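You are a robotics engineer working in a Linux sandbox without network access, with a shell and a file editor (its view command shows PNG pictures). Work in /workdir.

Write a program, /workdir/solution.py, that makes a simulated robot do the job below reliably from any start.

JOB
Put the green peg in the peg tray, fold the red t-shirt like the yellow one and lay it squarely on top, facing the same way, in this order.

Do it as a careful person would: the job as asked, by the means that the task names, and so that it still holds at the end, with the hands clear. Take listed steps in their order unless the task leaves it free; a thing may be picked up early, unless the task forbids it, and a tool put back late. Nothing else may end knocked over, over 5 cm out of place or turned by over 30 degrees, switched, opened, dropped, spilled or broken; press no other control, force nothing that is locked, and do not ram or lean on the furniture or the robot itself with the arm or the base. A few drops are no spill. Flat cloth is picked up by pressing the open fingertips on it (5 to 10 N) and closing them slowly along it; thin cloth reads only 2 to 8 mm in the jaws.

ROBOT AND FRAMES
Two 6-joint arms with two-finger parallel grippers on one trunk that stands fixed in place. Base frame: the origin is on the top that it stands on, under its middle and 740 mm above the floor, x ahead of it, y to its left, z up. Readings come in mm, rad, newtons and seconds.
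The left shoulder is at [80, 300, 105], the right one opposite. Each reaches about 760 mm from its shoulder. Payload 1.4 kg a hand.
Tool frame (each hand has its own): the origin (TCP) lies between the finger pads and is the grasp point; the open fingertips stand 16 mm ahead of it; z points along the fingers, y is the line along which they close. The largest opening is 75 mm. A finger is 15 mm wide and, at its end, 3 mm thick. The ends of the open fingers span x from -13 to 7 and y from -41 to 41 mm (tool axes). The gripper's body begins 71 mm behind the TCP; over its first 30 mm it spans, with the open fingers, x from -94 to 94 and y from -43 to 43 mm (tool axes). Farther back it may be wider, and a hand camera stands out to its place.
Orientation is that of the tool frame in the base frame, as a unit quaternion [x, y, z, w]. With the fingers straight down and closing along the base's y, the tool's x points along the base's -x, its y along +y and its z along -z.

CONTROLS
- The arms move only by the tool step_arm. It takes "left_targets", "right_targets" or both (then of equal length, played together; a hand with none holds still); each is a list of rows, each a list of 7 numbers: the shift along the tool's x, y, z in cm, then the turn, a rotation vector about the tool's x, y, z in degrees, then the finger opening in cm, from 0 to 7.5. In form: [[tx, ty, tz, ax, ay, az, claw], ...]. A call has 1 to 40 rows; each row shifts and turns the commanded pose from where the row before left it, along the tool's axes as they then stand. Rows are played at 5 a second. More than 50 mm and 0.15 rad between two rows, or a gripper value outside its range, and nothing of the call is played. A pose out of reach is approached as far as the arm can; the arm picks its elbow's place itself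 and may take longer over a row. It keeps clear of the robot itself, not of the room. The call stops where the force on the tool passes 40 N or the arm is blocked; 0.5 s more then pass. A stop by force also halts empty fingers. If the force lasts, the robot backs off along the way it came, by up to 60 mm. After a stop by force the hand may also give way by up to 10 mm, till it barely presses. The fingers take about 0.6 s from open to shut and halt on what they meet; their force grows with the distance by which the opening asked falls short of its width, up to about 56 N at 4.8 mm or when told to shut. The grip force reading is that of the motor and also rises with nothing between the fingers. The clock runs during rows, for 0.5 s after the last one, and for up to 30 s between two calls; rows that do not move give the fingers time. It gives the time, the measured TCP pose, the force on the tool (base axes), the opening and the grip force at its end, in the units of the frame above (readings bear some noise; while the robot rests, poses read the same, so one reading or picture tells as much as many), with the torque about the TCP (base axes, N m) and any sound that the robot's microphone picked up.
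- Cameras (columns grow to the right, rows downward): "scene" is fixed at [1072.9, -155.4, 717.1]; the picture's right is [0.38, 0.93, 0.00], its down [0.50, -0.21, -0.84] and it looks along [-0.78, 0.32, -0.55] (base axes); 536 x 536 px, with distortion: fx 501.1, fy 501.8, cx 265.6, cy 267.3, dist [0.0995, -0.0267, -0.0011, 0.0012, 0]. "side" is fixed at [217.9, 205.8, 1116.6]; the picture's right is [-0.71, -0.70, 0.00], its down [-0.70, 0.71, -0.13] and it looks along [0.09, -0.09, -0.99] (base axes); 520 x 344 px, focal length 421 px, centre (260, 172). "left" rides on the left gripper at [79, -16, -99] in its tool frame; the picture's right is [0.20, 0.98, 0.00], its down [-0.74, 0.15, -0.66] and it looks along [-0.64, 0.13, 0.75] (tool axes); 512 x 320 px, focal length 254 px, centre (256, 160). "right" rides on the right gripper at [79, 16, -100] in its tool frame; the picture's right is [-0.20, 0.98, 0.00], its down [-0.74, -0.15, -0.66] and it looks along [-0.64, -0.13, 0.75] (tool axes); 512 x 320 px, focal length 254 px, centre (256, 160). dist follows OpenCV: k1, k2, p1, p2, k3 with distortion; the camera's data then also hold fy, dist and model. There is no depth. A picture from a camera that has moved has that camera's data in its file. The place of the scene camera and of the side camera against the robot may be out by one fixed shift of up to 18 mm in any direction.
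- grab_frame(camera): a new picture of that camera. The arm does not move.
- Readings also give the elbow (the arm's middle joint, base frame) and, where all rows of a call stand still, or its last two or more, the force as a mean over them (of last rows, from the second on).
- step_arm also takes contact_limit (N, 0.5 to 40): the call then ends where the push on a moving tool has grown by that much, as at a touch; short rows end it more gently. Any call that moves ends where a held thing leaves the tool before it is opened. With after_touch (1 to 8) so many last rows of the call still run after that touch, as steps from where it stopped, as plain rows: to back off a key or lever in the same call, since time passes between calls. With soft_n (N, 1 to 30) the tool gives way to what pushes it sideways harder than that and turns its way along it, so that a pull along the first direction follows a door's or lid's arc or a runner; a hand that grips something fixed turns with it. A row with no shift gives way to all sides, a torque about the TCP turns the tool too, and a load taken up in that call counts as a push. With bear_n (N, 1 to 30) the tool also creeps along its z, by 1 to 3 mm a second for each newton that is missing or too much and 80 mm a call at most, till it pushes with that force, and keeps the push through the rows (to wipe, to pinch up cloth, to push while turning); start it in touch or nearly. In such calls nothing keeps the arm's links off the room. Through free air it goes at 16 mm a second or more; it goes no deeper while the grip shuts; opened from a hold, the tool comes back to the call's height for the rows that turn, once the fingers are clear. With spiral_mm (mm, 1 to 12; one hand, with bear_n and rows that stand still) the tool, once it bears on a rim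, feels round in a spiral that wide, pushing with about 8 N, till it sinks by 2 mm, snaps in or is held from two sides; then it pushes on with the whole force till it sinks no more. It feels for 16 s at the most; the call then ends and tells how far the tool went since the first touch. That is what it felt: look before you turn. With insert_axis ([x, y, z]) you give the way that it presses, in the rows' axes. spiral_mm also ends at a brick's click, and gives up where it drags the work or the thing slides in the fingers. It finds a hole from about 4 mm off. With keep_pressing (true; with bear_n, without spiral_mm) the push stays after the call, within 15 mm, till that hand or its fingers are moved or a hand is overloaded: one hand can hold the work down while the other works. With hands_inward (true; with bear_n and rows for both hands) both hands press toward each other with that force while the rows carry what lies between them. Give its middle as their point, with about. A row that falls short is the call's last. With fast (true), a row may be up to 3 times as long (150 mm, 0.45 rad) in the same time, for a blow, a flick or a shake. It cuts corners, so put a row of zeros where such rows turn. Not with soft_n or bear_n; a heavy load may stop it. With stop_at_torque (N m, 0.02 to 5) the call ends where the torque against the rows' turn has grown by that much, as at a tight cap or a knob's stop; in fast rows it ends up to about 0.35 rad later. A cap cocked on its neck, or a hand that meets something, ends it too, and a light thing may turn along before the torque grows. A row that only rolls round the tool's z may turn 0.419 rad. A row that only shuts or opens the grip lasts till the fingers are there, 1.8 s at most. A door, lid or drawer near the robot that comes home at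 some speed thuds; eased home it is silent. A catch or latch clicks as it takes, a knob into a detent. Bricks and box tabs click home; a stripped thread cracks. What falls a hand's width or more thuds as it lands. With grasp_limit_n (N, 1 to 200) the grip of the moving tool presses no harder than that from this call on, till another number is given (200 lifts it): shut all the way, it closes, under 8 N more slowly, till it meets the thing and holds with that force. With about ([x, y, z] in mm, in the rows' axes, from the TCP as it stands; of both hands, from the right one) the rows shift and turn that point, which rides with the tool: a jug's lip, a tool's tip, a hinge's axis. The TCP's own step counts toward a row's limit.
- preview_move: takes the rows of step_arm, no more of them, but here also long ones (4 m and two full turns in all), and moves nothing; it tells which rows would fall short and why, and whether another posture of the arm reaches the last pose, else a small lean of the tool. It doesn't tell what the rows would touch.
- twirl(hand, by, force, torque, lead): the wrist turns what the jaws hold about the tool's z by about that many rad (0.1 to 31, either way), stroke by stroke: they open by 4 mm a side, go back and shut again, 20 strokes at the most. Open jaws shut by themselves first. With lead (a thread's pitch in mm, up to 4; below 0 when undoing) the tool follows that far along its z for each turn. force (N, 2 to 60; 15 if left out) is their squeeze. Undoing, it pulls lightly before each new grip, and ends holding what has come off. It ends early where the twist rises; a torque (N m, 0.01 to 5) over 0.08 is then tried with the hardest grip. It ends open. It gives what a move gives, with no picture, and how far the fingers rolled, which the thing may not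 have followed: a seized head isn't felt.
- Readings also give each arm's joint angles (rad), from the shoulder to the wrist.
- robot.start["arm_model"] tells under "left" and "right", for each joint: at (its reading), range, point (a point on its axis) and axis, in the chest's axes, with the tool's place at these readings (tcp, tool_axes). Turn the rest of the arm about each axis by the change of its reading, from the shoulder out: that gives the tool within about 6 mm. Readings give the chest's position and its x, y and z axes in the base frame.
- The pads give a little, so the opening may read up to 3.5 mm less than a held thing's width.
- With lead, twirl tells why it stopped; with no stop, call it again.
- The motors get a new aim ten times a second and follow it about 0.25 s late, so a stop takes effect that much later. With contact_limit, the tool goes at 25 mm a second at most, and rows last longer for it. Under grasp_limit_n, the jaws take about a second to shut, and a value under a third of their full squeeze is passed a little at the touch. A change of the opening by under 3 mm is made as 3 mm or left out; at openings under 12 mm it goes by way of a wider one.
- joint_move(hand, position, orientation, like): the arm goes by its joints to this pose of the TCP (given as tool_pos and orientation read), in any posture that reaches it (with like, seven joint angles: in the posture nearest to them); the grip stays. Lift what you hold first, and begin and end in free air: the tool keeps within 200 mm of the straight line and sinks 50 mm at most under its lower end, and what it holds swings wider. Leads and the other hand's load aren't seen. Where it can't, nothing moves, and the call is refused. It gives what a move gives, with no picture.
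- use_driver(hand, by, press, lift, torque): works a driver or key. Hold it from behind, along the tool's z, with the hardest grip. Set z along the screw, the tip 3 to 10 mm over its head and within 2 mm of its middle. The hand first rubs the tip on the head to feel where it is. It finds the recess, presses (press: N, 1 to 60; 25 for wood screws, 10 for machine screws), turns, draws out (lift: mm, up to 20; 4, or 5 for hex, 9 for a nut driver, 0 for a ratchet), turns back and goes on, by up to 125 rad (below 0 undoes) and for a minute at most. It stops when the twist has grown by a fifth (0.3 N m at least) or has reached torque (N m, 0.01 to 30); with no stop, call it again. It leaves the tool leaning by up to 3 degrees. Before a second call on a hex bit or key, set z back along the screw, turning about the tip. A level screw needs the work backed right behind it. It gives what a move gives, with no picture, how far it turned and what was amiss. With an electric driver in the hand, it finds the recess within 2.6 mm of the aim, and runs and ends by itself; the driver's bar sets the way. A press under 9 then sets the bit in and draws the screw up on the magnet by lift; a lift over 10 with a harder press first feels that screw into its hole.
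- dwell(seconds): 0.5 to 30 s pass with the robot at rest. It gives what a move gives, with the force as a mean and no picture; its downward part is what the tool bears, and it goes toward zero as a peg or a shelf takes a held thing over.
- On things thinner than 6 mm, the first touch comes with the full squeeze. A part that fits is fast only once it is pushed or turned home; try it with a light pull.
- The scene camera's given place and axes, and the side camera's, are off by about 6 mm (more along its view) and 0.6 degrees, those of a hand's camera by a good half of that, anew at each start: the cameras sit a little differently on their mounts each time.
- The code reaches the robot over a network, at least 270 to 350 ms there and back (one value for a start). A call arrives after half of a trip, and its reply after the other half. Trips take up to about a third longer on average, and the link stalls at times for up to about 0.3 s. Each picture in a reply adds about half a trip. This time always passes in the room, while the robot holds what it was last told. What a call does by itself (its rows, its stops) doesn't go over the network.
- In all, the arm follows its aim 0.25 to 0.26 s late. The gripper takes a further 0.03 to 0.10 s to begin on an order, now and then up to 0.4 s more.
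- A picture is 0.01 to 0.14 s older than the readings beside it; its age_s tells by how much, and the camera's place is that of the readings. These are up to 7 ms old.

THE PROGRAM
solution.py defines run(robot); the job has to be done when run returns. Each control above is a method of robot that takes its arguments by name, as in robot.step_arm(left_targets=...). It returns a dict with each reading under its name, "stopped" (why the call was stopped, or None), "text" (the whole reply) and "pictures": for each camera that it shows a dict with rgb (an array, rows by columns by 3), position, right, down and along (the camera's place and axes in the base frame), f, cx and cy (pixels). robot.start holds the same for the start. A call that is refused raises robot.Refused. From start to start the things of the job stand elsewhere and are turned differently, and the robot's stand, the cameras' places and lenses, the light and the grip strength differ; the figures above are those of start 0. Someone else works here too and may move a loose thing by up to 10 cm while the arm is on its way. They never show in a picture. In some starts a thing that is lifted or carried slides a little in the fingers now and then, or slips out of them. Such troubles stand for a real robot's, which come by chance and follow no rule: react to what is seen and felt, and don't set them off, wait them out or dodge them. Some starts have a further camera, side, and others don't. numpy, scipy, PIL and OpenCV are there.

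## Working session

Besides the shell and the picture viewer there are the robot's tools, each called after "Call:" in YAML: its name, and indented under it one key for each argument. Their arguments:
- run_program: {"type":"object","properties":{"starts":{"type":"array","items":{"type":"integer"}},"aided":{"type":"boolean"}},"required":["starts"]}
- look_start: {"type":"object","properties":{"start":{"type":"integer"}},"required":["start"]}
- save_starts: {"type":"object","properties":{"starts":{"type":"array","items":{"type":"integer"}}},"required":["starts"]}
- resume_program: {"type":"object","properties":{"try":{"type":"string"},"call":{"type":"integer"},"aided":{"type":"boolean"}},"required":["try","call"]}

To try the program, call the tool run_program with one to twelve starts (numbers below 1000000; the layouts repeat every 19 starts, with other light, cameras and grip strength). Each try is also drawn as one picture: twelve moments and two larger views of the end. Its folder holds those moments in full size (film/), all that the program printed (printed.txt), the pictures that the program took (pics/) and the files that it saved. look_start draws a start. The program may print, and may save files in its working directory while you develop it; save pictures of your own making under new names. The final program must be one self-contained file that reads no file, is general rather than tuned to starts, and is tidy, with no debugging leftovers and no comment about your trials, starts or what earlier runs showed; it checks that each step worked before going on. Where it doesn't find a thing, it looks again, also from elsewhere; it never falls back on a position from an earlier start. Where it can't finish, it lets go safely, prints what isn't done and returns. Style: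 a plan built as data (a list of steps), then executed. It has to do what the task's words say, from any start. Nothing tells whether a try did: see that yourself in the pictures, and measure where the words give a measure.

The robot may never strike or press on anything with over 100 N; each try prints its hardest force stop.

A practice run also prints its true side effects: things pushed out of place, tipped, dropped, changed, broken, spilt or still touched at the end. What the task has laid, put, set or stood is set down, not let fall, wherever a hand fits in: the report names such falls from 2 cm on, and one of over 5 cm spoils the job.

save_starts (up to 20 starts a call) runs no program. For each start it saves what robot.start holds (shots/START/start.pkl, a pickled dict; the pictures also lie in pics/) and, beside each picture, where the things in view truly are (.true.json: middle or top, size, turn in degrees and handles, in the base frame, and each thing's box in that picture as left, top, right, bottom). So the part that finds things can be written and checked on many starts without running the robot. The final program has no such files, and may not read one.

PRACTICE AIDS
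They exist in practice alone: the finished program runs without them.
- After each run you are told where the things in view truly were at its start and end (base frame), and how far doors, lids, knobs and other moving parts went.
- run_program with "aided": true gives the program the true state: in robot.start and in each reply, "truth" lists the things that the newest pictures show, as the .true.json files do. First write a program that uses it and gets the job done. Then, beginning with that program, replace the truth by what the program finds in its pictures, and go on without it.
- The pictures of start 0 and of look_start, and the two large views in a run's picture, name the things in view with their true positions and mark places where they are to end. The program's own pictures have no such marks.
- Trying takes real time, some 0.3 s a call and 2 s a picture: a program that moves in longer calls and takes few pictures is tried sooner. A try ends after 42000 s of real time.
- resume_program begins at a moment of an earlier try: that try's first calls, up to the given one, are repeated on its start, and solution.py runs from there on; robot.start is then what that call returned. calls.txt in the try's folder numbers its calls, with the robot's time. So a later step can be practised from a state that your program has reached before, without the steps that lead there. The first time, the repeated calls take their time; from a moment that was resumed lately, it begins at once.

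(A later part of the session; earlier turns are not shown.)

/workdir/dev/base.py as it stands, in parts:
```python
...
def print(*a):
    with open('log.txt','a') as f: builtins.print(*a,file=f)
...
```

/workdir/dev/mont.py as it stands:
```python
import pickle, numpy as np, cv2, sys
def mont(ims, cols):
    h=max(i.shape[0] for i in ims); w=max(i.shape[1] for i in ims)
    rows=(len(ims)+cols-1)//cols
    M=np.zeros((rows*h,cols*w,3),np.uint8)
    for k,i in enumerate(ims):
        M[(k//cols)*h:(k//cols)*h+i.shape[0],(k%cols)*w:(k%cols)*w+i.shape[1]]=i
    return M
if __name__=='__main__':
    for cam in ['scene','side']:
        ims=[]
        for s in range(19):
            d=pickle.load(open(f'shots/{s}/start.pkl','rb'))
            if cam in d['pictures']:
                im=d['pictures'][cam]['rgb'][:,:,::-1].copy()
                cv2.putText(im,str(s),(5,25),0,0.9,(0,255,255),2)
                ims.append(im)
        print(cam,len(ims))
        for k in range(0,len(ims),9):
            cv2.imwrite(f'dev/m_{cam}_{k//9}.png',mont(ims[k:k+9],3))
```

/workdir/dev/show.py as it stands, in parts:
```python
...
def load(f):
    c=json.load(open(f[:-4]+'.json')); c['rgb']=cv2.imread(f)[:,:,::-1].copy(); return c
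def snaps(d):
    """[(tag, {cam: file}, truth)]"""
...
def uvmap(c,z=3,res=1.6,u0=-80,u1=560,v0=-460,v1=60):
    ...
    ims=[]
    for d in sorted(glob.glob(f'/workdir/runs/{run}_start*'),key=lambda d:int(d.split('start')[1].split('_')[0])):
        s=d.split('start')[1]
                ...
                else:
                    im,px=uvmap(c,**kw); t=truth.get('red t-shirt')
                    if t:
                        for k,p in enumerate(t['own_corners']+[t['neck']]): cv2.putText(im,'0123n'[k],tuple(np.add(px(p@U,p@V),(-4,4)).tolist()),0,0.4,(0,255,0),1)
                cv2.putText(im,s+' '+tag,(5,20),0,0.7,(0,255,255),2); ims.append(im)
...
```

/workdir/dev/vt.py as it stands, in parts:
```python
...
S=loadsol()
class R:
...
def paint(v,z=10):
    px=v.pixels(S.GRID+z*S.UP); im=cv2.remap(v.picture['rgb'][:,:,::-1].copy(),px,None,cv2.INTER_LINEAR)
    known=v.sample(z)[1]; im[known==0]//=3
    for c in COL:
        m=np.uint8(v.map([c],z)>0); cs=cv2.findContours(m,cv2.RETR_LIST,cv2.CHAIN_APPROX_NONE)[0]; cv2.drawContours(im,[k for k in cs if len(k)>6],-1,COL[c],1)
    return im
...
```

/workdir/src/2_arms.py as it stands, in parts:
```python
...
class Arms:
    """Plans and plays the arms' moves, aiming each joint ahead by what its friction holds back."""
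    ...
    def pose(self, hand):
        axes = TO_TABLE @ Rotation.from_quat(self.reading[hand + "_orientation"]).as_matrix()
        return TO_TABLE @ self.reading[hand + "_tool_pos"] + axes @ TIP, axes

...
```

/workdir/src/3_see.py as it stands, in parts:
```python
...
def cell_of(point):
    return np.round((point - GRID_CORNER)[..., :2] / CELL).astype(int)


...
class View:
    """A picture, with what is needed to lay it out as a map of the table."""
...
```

```bash
cd /workdir; for s in 0 2 3 4 5 6 8 9 10 12 13 15; do echo "## $s $(grep VARIANT runs/010_start$s/log.txt | cut -c1-150)"; grep -E "^==|SETBACK|Error" runs/010_start$s/log.txt | cut -c1-120 | sed 's/ call.*//; s/== //' | tr '\n' ';'; echo; done; python3 dev/show.py 010 side open_heap,bare_hem,lay_flat,fold_inner 0 2 3 6 9 cols=4 res=2.0 u1=640
```

```text
## 0 VARIANT 0 {'bite': 34, 'sweep': 1.0, 'swing': 0, 'lean': 0.8, 'hem_along': 0, 'hold': 'collar', 'push': 3.0}
put_peg 0;open_heap 0;bare_hem 0;lay_flat 0;   SETBACK the cloth is not where it was;lay_flat 1;   SETBACK the cloth is not where it was;lay_flat 2;   SETBACK the cloth is not where it was;
## 2 VARIANT 2 {'bite': 34, 'sweep': 1.0, 'swing': 1, 'lean': 0.8, 'hem_along': 0, 'hold': 'collar', 'push': 5.0}
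put_peg 0;open_heap 0;   SETBACK a pose was out of reach;open_heap 1;bare_hem 0;lay_flat 0;   SETBACK the cloth is not where it was;lay_flat 1;fold_inner 0;ValueError: zero-size array to reduction operation maximum which has no identity;
## 3 VARIANT 3 {'bite': 34, 'sweep': 0.0, 'swing': 2, 'lean': 0.8, 'hem_along': 0, 'hold': 'collar', 'push': 3.0}
put_peg 0;   SETBACK the green thing is not where it was;put_peg 1;open_heap 0;   SETBACK stopped in row 8 (right hand): the held thing left the tool; the commanded pose is now the measured one;open_heap 1;bare_hem 0;lay_flat 0;fold_inner 0;draw_in 0;fold_outer 0;fold_half 0;   SETBACK a pose was out of reach;   SETBACK in let_go a pose was out of reach;
## 4 VARIANT 4 {'bite': 26, 'sweep': 1.0, 'swing': 0, 'lean': 0.8, 'hem_along': 0, 'hold': 'collar', 'push': 5.0}
put_peg 0;open_heap 0;   SETBACK the cloth is not where it was;open_heap 1;   SETBACK the cloth is not where it was;open_heap 2;   SETBACK the cloth is not where it was;
## 5 VARIANT 5 {'bite': 26, 'sweep': 1.0, 'swing': 1, 'lean': 0.8, 'hem_along': 0, 'hold': 'collar', 'push': 3.0}
put_peg 0;   SETBACK the green thing is not where it was;put_peg 1;   SETBACK the green thing is not where it was;put_peg 2;   SETBACK the green thing is not where it was;
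## 6 VARIANT 6 {'bite': 26, 'sweep': 1.0, 'swing': 2, 'lean': 0.8, 'hem_along': 0, 'hold': 'collar', 'push': 5.0}
put_peg 0;   SETBACK the peg is not between the fingers;put_peg 1;open_heap 0;bare_hem 0;lay_flat 0;fold_inner 0;   SETBACK the cloth is not where it was;fold_inner 1;   SETBACK the cloth is not where it was;fold_inner 2;   SETBACK the cloth is not where it was;
## 8 VARIANT 8 {'bite': 34, 'sweep': 0.0, 'swing': 0, 'lean': 0.8, 'hem_along': 1, 'hold': 'collar', 'push': 3.0}
put_peg 0;   SETBACK the green thing is not where it was;put_peg 1;   SETBACK the green thing is not where it was;put_peg 2;   SETBACK the green thing is not where it was;
## 9 VARIANT 9 {'bite': 34, 'sweep': 1.0, 'swing': 1, 'lean': 0.8, 'hem_along': 1, 'hold': 'collar', 'push': 5.0}
put_peg 0;open_heap 0;   SETBACK the cloth is not where it was;open_heap 1;   SETBACK the cloth is not where it was;open_heap 2;bare_hem 0;lay_flat 0;fold_inner 0;draw_in 0;   SETBACK the cloth is not where it was;draw_in 1;   SETBACK the cloth is not where it was;draw_in 2;   SETBACK the cloth is not where it was;
## 10 VARIANT 10 {'bite': 34, 'sweep': 1.0, 'swing': 2, 'lean': 0.8, 'hem_along': 1, 'hold': 'collar', 'push': 3.0}
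put_peg 0;open_heap 0;bare_hem 0;lay_flat 0;fold_inner 0;   SETBACK the cloth is not where it was;fold_inner 1;   SETBACK the cloth is not where it was;fold_inner 2;   SETBACK the cloth is not where it was;
## 12 VARIANT 12 {'bite': 26, 'sweep': 1.0, 'swing': 0, 'lean': 0.8, 'hem_along': 1, 'hold': 'collar', 'push': 5.0}
put_peg 0;   SETBACK the green thing is not where it was;put_peg 1;   SETBACK the green thing is not where it was;put_peg 2;open_heap 0;bare_hem 0;lay_flat 0;   SETBACK the cloth is not where it was;lay_flat 1;   SETBACK the cloth is not where it was;lay_flat 2;   SETBACK the cloth is not where it was;
## 13 VARIANT 13 {'bite': 26, 'sweep': 0.0, 'swing': 1, 'lean': 0.8, 'hem_along': 1, 'hold': 'collar', 'push': 3.0}
put_peg 0;open_heap 0;bare_hem 0;   SETBACK the fingers closed on nothing;bare_hem 1;lay_flat 0;   SETBACK the cloth is not where it was;lay_flat 1;fold_inner 0;draw_in 0;fold_outer 0;   SETBACK the fingers closed on nothing;fold_outer 1;   SETBACK the cloth is not where it was;fold_outer 2;   SETBACK the fingers closed on nothing;
## 15 VARIANT 15 {'bite': 26, 'sweep': 1.0, 'swing': 2, 'lean': 0.8, 'hem_along': 1, 'hold': 'collar', 'push': 5.0}
put_peg 0;open_heap 0;bare_hem 0;   SETBACK the cloth is not where it was;bare_hem 1;   SETBACK the cloth is not where it was;bare_hem 2;lay_flat 0;   SETBACK the cloth is not where it was;lay_flat 1;fold_inner 0;   SETBACK the cloth is not where it was;fold_inner 1;   SETBACK the cloth is not where it was;fold_inner 2;   SETBACK the cloth is not where it was;
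```

View /workdir/dev/o.png

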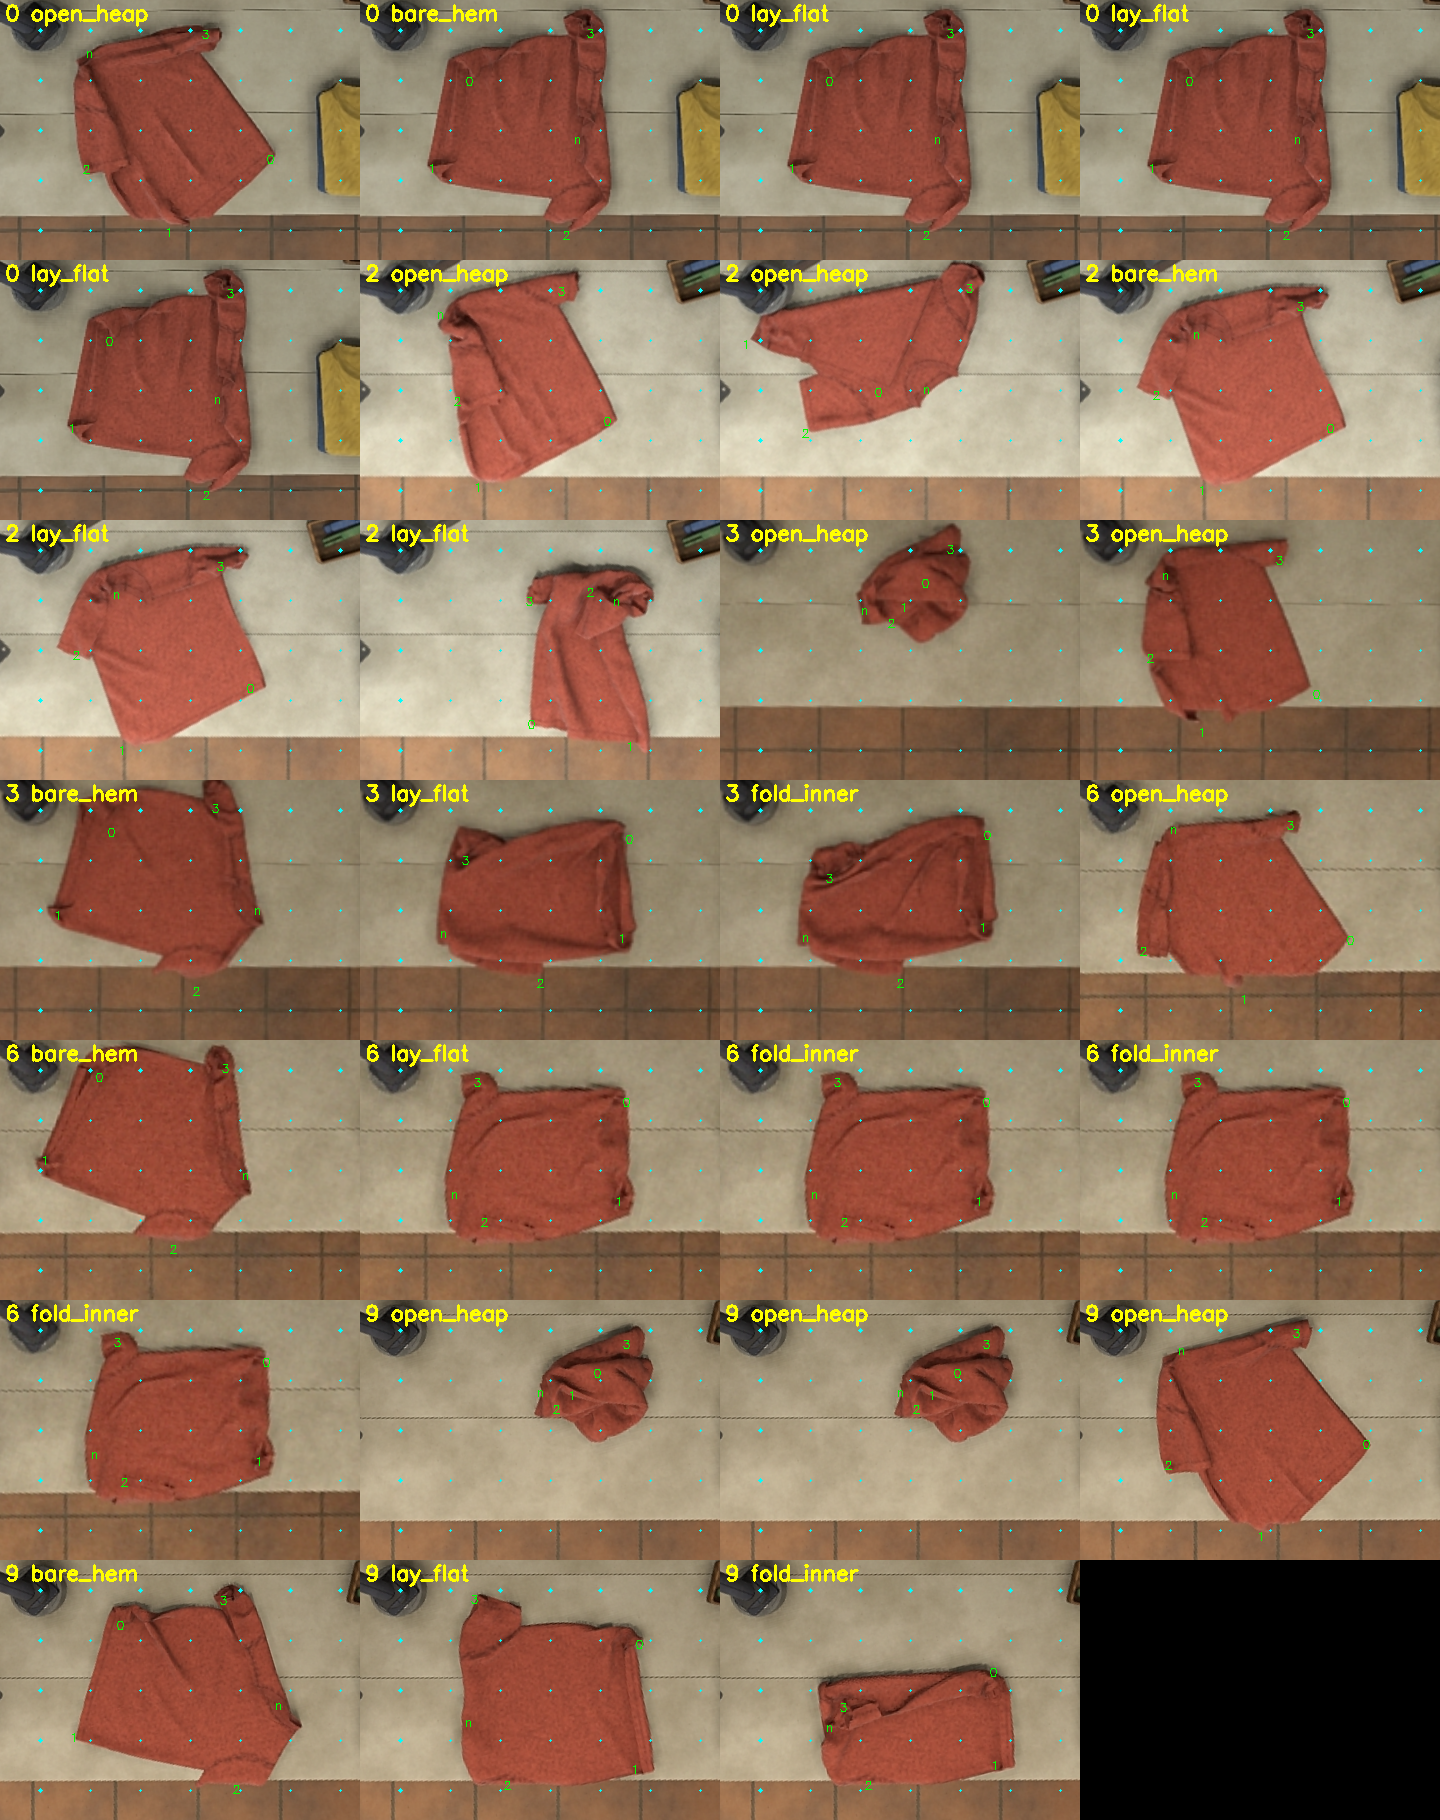

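```bash
cd /workdir && cat > dev/last.py <<'E'
"""python3 dev/last.py RUN tag,tag starts [kw]: last side map of each tag, one row a start"""
import sys,glob,cv2,numpy as np
sys.path.insert(0,'/workdir/dev')
from show import *
run,tags=sys.argv[1:3]; rest=sys.argv[3:]; only=[a for a in rest if a.isdigit()]; kw=dict(res=2.0,u0=-40,u1=580,v0=-420,v1=80); kw.update((a.split('=')[0],float(a.split('=')[1])) for a in rest if '=' in a); cols=int(kw.pop('cols',0)); ims=[]; tags=tags.split(',')
for d in sorted(glob.glob(f'/workdir/runs/{run}_start*'),key=lambda d:int(d.split('start')[1].split('_')[0])):
    s=d.split('start')[1]
    if only and s not in only: continue
    sn=snaps(d)
    for tag in tags:
        hit=[x for x in sn if x[0]==tag and 'side' in x[1]]
        if hit:
            im,px=uvmap(load(hit[-1][1]['side']),**kw); t=hit[-1][2].get('red t-shirt')
            if t:
                for k,p in enumerate(t['own_corners']+[t['neck']]): cv2.putText(im,'0123n'[k],tuple(np.add(px(p@U,p@V),(-4,4)).tolist()),0,0.4,(0,255,0),1)
            cv2.putText(im,s+' '+tag,(5,15),0,0.5,(0,255,255),1); ims.append(im)
        elif len(tags)>1 and ims: ims.append(np.zeros_like(ims[-1]))
cv2.imwrite('/workdir/dev/o.png',mont(ims,cols or (len(tags) if len(tags)>2 else 4)))
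E
python3 dev/last.py 010 open_heap,bare_hem,lay_flat,fold_inner 10 12 13 15; cat runs/010_start9/log.txt | cut -c1-190 | head -90
```

```text
VARIANT 9 {'bite': 34, 'sweep': 1.0, 'swing': 1, 'lean': 0.8, 'hem_along': 1, 'hold': 'collar', 'push': 5.0}
== put_peg 0 call 0
[3.5s real 6] put_peg rows 13  
     left at [478.9 313.2 242.2] err [1.5 6.8 9.2] jerr [-0.4 -0.1 -0.9 -1.1  1.7  1.7] tilt 47 open 75.0 F [ 1.1 -0.2  3.4]
     right at [-139.6 -539.8  250.4] err [-4.2 -2.8  4.7] jerr [ 0.2 -1.1  0.7 -1.7 -1.6 -0.5] tilt 47 open 75.0 F [0.6 0.  3.9]
   truth [[396, -88, 1], [345, -130, 1], [314, -158, 5], [454, -28, 1]] neck [280, -126, 1] open 0.24 top 73.0 
   box ['green'] Box(centre=array([ 180., -272.,   12.]), angle=np.float64(-0.8257863329090448), size=(103.29115295410156, 20.319570541381836))
   box ('brown', 'blue', 'green') Box(centre=array([690.,   6.,  30.]), angle=np.float64(-0.2572705492074155), size=(158.49522399902344, 88.18014526367188))
   box ['yellow'] Box(centre=array([ 742., -216.,   42.]), angle=np.float64(-1.549060619227241), size=(221.5998077392578, 181.39193725585938))
[9.8s real 18] put_peg rows 23  
     left at [ 173.3 -256.    63.3] err [1.5 7.2 4.3] jerr [ 0.6 -1.6  2.1  0.  -1.2  0.7] tilt 0 open 46.9 F [-6.5  6.4 -3. ]
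   again ['green'] (array([-20., -18.,   0.]), 0)
[12.2s real 24] put_peg rows 5  
     left at [ 162.8 -299.5   36.2] err [ 2.8 -9.5  2.2] jerr [ 0.2 -0.6  0.6 -2.3  0.8 -0.2] tilt 7 open 46.9 F [-6.1  9.4 -2.3]
[13.5s real 26] put_peg rows 2  
     left at [ 160.  -287.4   26.7] err [-0.   2.6  2.7] jerr [ 0.  -0.7  0.6  0.1 -0.3  0.5] tilt 3 open 46.9 F [-6.4  9.7 -3.1]
[16.5s real 34] put_peg rows 4  
     left at [ 157.1 -297.5    4.3] err [-2.9 -7.5  0.3] jerr [-0.   0.4 -0.9 -1.2 -0.6  1.1] tilt 2 open 15.6 F [-5.3  6.9  0.4]
[21.1s real 51] put_peg rows 18  
     left at [645.8  -5.9  63.3] err [ 4.8 -1.5 -8.7] jerr [ 0.1  1.1  0.1 -1.4 -0.3  0.5] tilt 2 open 15.6 F [-8.8 -3.5 -3.6]
   again ('brown', 'blue', 'green') (array([24., 16.,  0.]), 0)
[23.8s real 61] put_peg rows 6  
     left at [698.8  -8.2  52.4] err [ 7.9 -0.6  4.4] jerr [-0.1  0.6 -2.  -0.   1.   0.4] tilt 10 open 15.6 F [-2.4 -1.1 -1.2]
[25.0s real 65] put_peg rows 2  
     left at [691.4  -9.2  38. ] err [ 0.5 -1.6  0. ] jerr [-0.1 -0.5  0.8 -0.8 -0.  -0.3] tilt 8 open 15.6 F [0.1 0.1 0.4]
[27.3s real 70] put_peg rows 7  
     left at [687.1  -7.4  55.4] err [-3.9  0.2 -4.6] jerr [-0.5  1.  -0.7  1.2  0.9 -0.6] tilt 8 open 27.4 F [6.1 3.4 1.3]
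[30.4s real 75] put_peg rows 11  
     left at [477.2 299.9 241. ] err [-0.2 -6.4  8.1] jerr [-0.3 -1.7 -0.1 -0.1 -1.2  0.3] tilt 47 open 27.4 F [ 1.5 -0.8  2.3]
     right at [-131.3 -533.5  240.8] err [ 4.1  3.6 -4.8] jerr [0.1 0.1 0.4 0.7 1.1 0.5] tilt 44 open 75.0 F [-1.   1.  -3.9]
   truth [[396, -88, 1], [345, -130, 1], [314, -158, 5], [454, -28, 1]] neck [280, -126, 1] open 0.24 top 73.0 
   box ('brown', 'blue', 'green') Box(centre=array([668., -14.,  30.]), angle=np.float64(-0.23109061042750056), size=(158.6097412109375, 88.63822174072266))
   box ['yellow'] Box(centre=array([ 722., -234.,   42.]), angle=np.float64(-1.5485777610738793), size=(221.54530334472656, 181.3330078125))
== open_heap 0 call 14
   pinch {'right': (array([ 266.9, -170.6,    1. ]), 38), 'left': (array([444.9, -30.2,   1. ]), 128)}
[35.9s real 93] open_heap rows 19  
     right at [ 271.8 -168.3   51.2] err [4.9 2.3 8.2] jerr [-0.2 -1.8  1.3 -2.   1.1 -0.4] tilt 3 open 55.9 F [2.7 2.1 2.6]
     left at [449.9 -30.4  43.5] err [ 5.  -0.2  0.5] jerr [-0.4  0.3 -0.7 -0.   1.6 -0.7] tilt 2 open 53.4 F [-0.1  0.2  2.4]
   miss right [ 266.9 -170.6    1. ] -> None
   SETBACK the cloth is not where it was
[38.6s real 136] open_heap rows 6  
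     left at [448.2 -28.8 115.2] err [-1.7  1.6  0.2] jerr [ 0.  -0.2  0.2  0.4  0.1 -0.2] tilt 2 open 39.8 F [-0.1  0.5 -2. ]
     right at [ 268.6 -168.5  113.1] err [-3.2 -0.2 -1.9] jerr [ 0.3 -0.2  0.7  0.2 -0.6  0.4] tilt 13 open 40.0 F [ 0.3 -1.1 -1.9]
[42.5s real 144] open_heap rows 15  
     left at [481.  300.6 237.4] err [ 3.5 -5.8  4.4] jerr [-0.3 -0.2 -0.6  0.1 -1.4 -1.3] tilt 46 open 39.8 F [0.4 1.  3.7]
     right at [-134.6 -534.7  251.6] err [0.9 2.4 5.9] jerr [ 0.1 -0.9 -0.3  0.1  0.1  0.9] tilt 46 open 40.0 F [1.1 0.7 4.2]
   truth [[396, -88, 1], [345, -130, 1], [314, -158, 5], [454, -28, 1]] neck [280, -126, 1] open 0.24 top 73.0 
== open_heap 1 call 19
   pinch {'right': (array([ 267. , -170.7,    1. ]), 38), 'left': (array([445.7, -31.9,   1. ]), 128)}
[48.0s real 169] open_heap rows 20  
     right at [ 269.5 -170.5   52.6] err [2.5 0.2 9.6] jerr [-0.1 -2.   1.2 -1.2  0.3 -0.2] tilt 2 open 55.1 F [1.1 2.2 1.8]
     left at [449.2 -30.1  42.3] err [ 3.5  1.8 -0.7] jerr [-0.2 -0.1  0.  -0.3  1.5 -0.7] tilt 2 open 54.7 F [-0.3  1.8  2.4]
   miss right [ 267.  -170.7    1. ] -> None
   SETBACK the cloth is not where it was
[50.7s real 220] open_heap rows 6  
     left at [450.1 -31.5 115.1] err [ 1.  -1.4  0.1] jerr [-0.1  0.  -0.1 -0.3 -0.1 -0.1] tilt 2 open 39.8 F [ 1.   1.2 -2. ]
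     right at [ 264.5 -168.2  114.4] err [-5.   2.3 -0.6] jerr [ 0.4 -0.5  0.9  0.3 -0.1  0.4] tilt 13 open 40.0 F [-0.1 -0.8 -1.8]
[54.6s real 229] open_heap rows 15  
     left at [480.2 299.7 237.6] err [ 2.7 -6.6  4.6] jerr [-0.6 -0.6 -0.3  0.  -1.2 -0.7] tilt 46 open 39.8 F [1.8 0.9 4. ]
     right at [-136.5 -535.6  254.9] err [-1.1  1.5  9.2] jerr [-0.4 -0.6 -1.3  0.6  0.3 -0.1] tilt 47 open 40.0 F [ 2.  -0.4  3.3]
   truth [[396, -88, 1], [345, -130, 1], [314, -158, 5], [454, -28, 1]] neck [280, -126, 1] open 0.24 top 73.0 
== open_heap 2 call 24
   pinch {'right': (array([ 267. , -170.6,    1. ]), 38), 'left': (array([445.4, -31.1,   1. ]), 128)}
[61.6s real 250] open_heap rows 27  
     right at [ 266.8 -171.1   52.8] err [-0.1 -0.5  9.8] jerr [-0.  -1.6  0.4  0.  -0.  -0. ] tilt 1 open 55.1 F [2.5 4.2 2.6]
     left at [446.2 -28.7  43.3] err [0.8 2.4 0.3] jerr [-0.2  0.1  0.   0.3  0.9  0.2] tilt 1 open 54.7 F [0.1 0.2 2.1]
   miss right [ 267.  -170.6    1. ] -> [10.  2. -0.]
   miss left [445.4 -31.1   1. ] -> [10.  8. -0.]
[64.3s real 317] open_heap rows 3  
     right at [ 278.  -165.1   35.4] err [1.  3.6 4.4] jerr [ 0.2 -1.2  1.2 -1.   0.5  0.6] tilt 1 open 55.1 F [-4.6 -6.6 -2. ]
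     left at [454.9 -25.6  30.7] err [-0.5 -2.5 -0.3] jerr [-0.4 -0.2  0.3 -0.7 -0.   0. ] tilt 1 open 54.7 F [-0.9 -1.   2.3]
[65.8s real 359] open_heap rows 3  
     right at [ 282.3 -171.7   28.4] err [ 5.3 -3.1  7.4] jerr [-0.  -0.8 -0.6 -0.3 -1.1  0.1] tilt 2 open 55.1 F [0.  0.1 2. ]
     left at [455.2 -26.   22.7] err [-0.2 -2.9  1.7] jerr [-0.1 -0.4 -0.  -0.2 -0.5  0.5] tilt 1 open 54.7 F [ 0.4 -1.2  3.7]
[74.6s real 709] open_heap rows 9  
     right at [ 288.  -168.7    5.3] err [16.2  4.7 24.8] jerr [ 0.1 -2.5 -1.4 -1.1  0.7 -0.5] tilt 3 open 4.1 F [-0.7  0.9  9.9]
     left at [462.4 -32.3   5. ] err [ 16.4 -13.4  14.3] jerr [ 0.2 -1.8 -1.3 -2.   1.2 -0.4] tilt 3 open 5.1 F [-0.3 -1.3 12.3]
[83.5s real 1019] open_heap rows 40  
[84.6s real 1053] open_heap rows 1  
     right at [100.4 -72.2  12.1] err [11.3  1.4  2.1] jerr [ 0.4 -0.3 -0.3 -1.7 -1.9  1.4] tilt 3 open 2.6 F [-1.7 -3.1 -0.4]
     left at [352.8 -15.7  11.1] err [-8.1 -3.2  1.1] jerr [-0.9 -0.1 -0.5  0.7 -1.7 -0.3] tilt 2 open 4.8 F [ 0.9 -3.2  0.1]
[86.6s real 1097] open_heap rows 6  
     right at [ 91.9 -70.4  93.7] err [2.8 3.2 3.7] jerr [-0.  -0.7  0.1 -1.   0.5 -0.4] tilt 2 open 54.6 F [-0.9 -0.3 -1.5]
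     left at [363.8 -17.   92.6] err [ 2.8 -4.6  2.6] jerr [-0.3 -0.6  0.  -1.1  0.8 -0.2] tilt 2 open 55.3 F [-1.2 -1.8 -1.7]
[92.7s real 1111] open_heap rows 26  
     left at [477.6 302.2 235.4] err [ 0.1 -4.1  2.5] jerr [ 0.4 -0.8  0.1  0.  -1.9  1.3] tilt 46 open 55.3 F [ 1.5 -0.1 -3.2]
     right at [-140.  -538.   254.1] err [-4.6 -0.9  8.5] jerr [ 0.2 -0.  -1.5  0.5 -1.8  0.6] tilt 46 open 54.6 F [ 2.  -0.7  3.9]
   truth [[493, -228, 7], [283, -413, -40], [96, -270, 16], [354, -7, 4]] neck [123, -41, 4] open 0.78 top 29.0 
== bare_hem 0 call 35
   pinch {'right': (array([ 451.5, -240.2,    3. ]), 116), 'left': (array([339.5, -16.9,   2. ]), -154)}
```

View /workdir/dev/o.png

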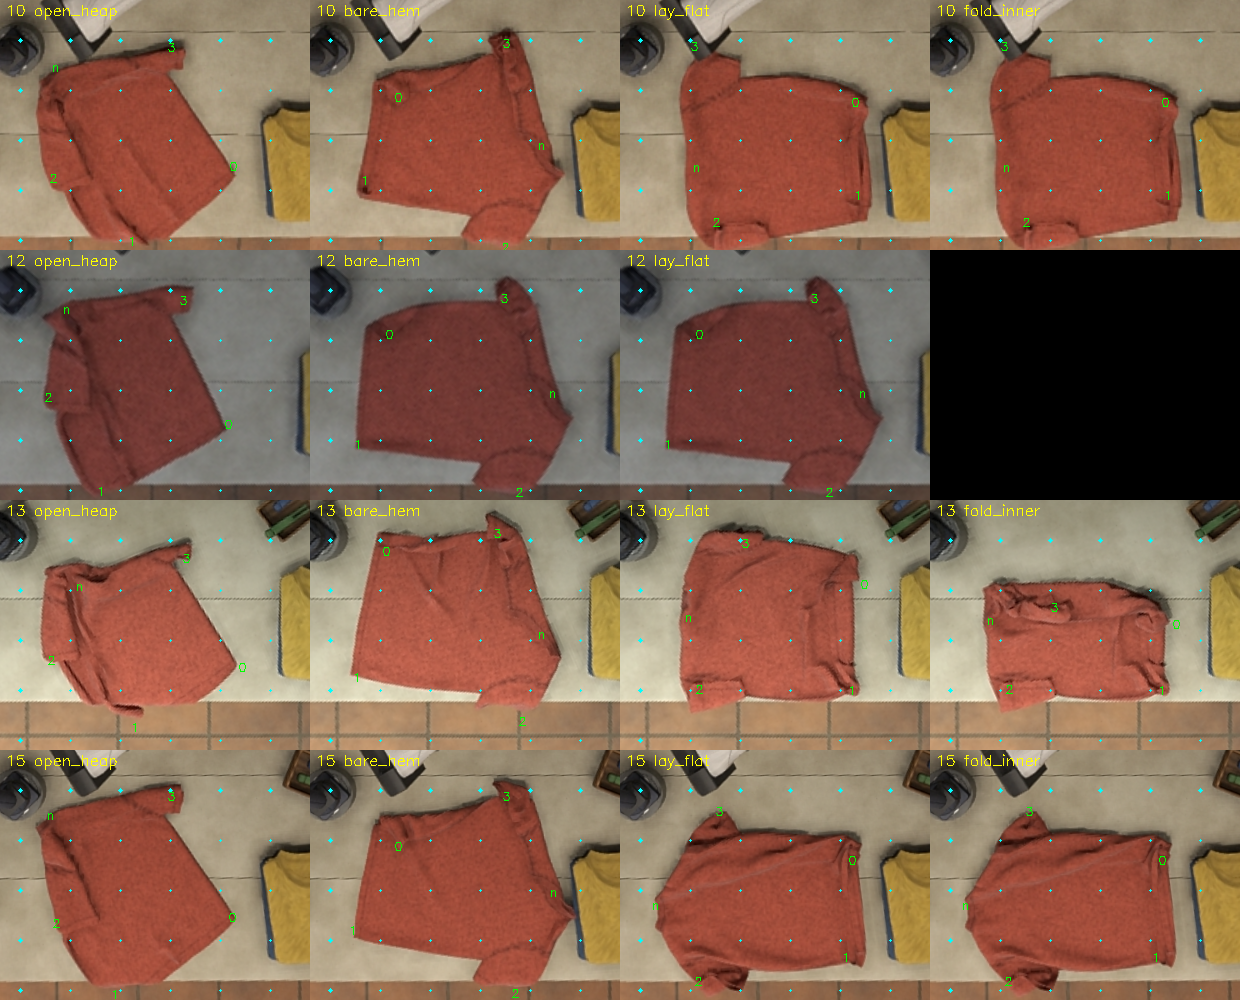

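```bash
cd /workdir && cat > dev/rep.py <<'E'
"""rebuild the Views of a run: states(run,start) -> [(tag,cam,n,reading,picture,shift,whites,edge,truth)]"""
import sys,pickle,glob,numpy as np,cv2,math
sys.path.insert(0,'/workdir/dev')
from vt import S,R,paint
from show import snaps,load
from mont import mont
def states(run,s):
    d=f'/workdir/runs/{run}_start{s}'; out=[]; f=open(d+'/states.pkl','rb')
    for tag,got,truth in snaps(d):
        try: t,cam,n,reading,shift,whites,edge=pickle.load(f)[:7]
        except EOFError: break
        out.append(dict(tag=t,cam=cam,n=n,reading=reading,pic=load(got[cam]),shift=shift,whites=whites,edge=edge,truth=truth,file=got[cam]))
    return out
def view(x,own=False): return S.View(x['cam'],x['pic'],S.Arms(R(x['reading'])),None if own else x['whites'][x['cam']],x['shift'])
E
python3 - <<'E'
import sys; sys.path.insert(0,'dev')
from rep import *
ims=[]
for s,tag,cam,k in [(9,'open_heap','right',0),(4,'open_heap','right',0),(5,'put_peg','left',0),(8,'put_peg','left',0),(12,'lay_flat','left',0),(10,'fold_inner','right',0)]:
    x=[x for x in states('010',s) if x['tag']==tag and x['cam']==cam][k]; v=view(x); print(s,tag,v.white.round(2).tolist(),view(x,True).white.round(2).tolist())
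    tip=S.Arms(R(x['reading'])).pose(cam)[0]; c=S.cell_of(tip); im=paint(v,10); im=cv2.copyMakeBorder(im,80,80,80,80,0)[c[1]:c[1]+160,c[0]:c[0]+160][::-1]
    ims.append(np.hstack([x['pic']['rgb'][:,:,::-1],cv2.resize(im,(320,320))]))
cv2.imwrite('dev/o.png',mont(ims,2))
E
```

```text
9 open_heap [0.06, 0.16, 5.0] [0.06, 0.16, 5.0]
4 open_heap [0.06, 0.16, 5.0] [0.06, 0.16, 5.0]
5 put_peg [0.09000000357627869, 0.18000000715255737, 4.960000038146973] [0.06, 0.16, 5.0]
8 put_peg [0.009999999776482582, 0.07999999821186066, 5.050000190734863] [0.009999999776482582, 0.05999999865889549, 5.21999979019165]
12 lay_flat [0.009999999776482582, 0.05999999865889549, 4.829999923706055] [0.009999999776482582, 0.05000000074505806, 5.079999923706055]
10 fold_inner [0.06, 0.16, 5.0] [0.10000000149011612, 0.2199999988079071, 4.739999771118164]
```

View /workdir/dev/o.png

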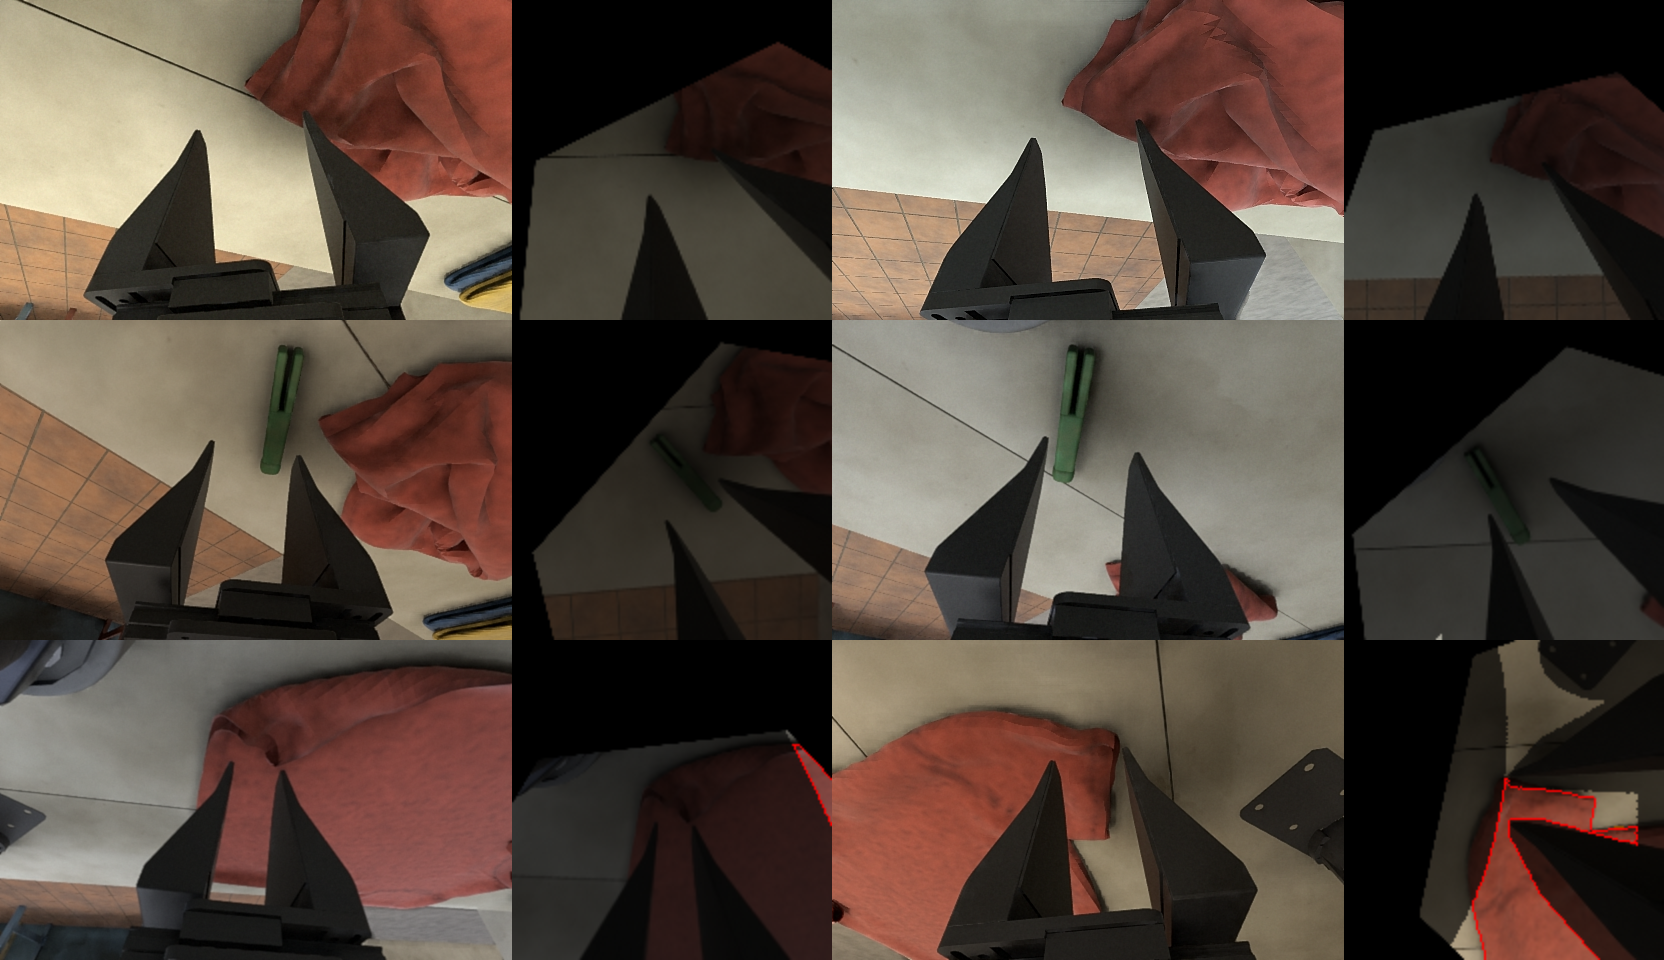

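```bash
cd /workdir && python3 - <<'E'
import sys; sys.path.insert(0,'dev')
from rep import *
ims=[]
for s,tag,cam,k in [(9,'lay_flat','right',0),(9,'lay_flat','left',0),(9,'fold_inner','right',0),(9,'fold_inner','left',0),(9,'draw_in','right',0),(15,'fold_inner','right',0),(10,'lay_flat','left',0),(6,'fold_inner','right',0),(13,'fold_outer','right',0)]:
    x=[x for x in states('010',s) if x['tag']==tag and x['cam']==cam][k]; im=x['pic']['rgb'][:,:,::-1].copy(); cv2.putText(im,f'{s} {tag} {cam}',(5,15),0,0.5,(0,255,255),1); ims.append(im)
cv2.imwrite('dev/o.png',mont(ims,3))
E
python3 - <<'E'
import cv2
im=cv2.imread('/workdir/runs/010_start9/film.png'); print(im.shape)
E
ls runs/010_start9/film | head -20
```

```text
(1000, 1280, 3)
00_0s.png
01_17s.png
02_36s.png
03_48s.png
04_75s.png
05_93s.png
06_117s.png
07_132s.png
08_156s.png
09_168s.png
10_203s.png
11_215s.png
```

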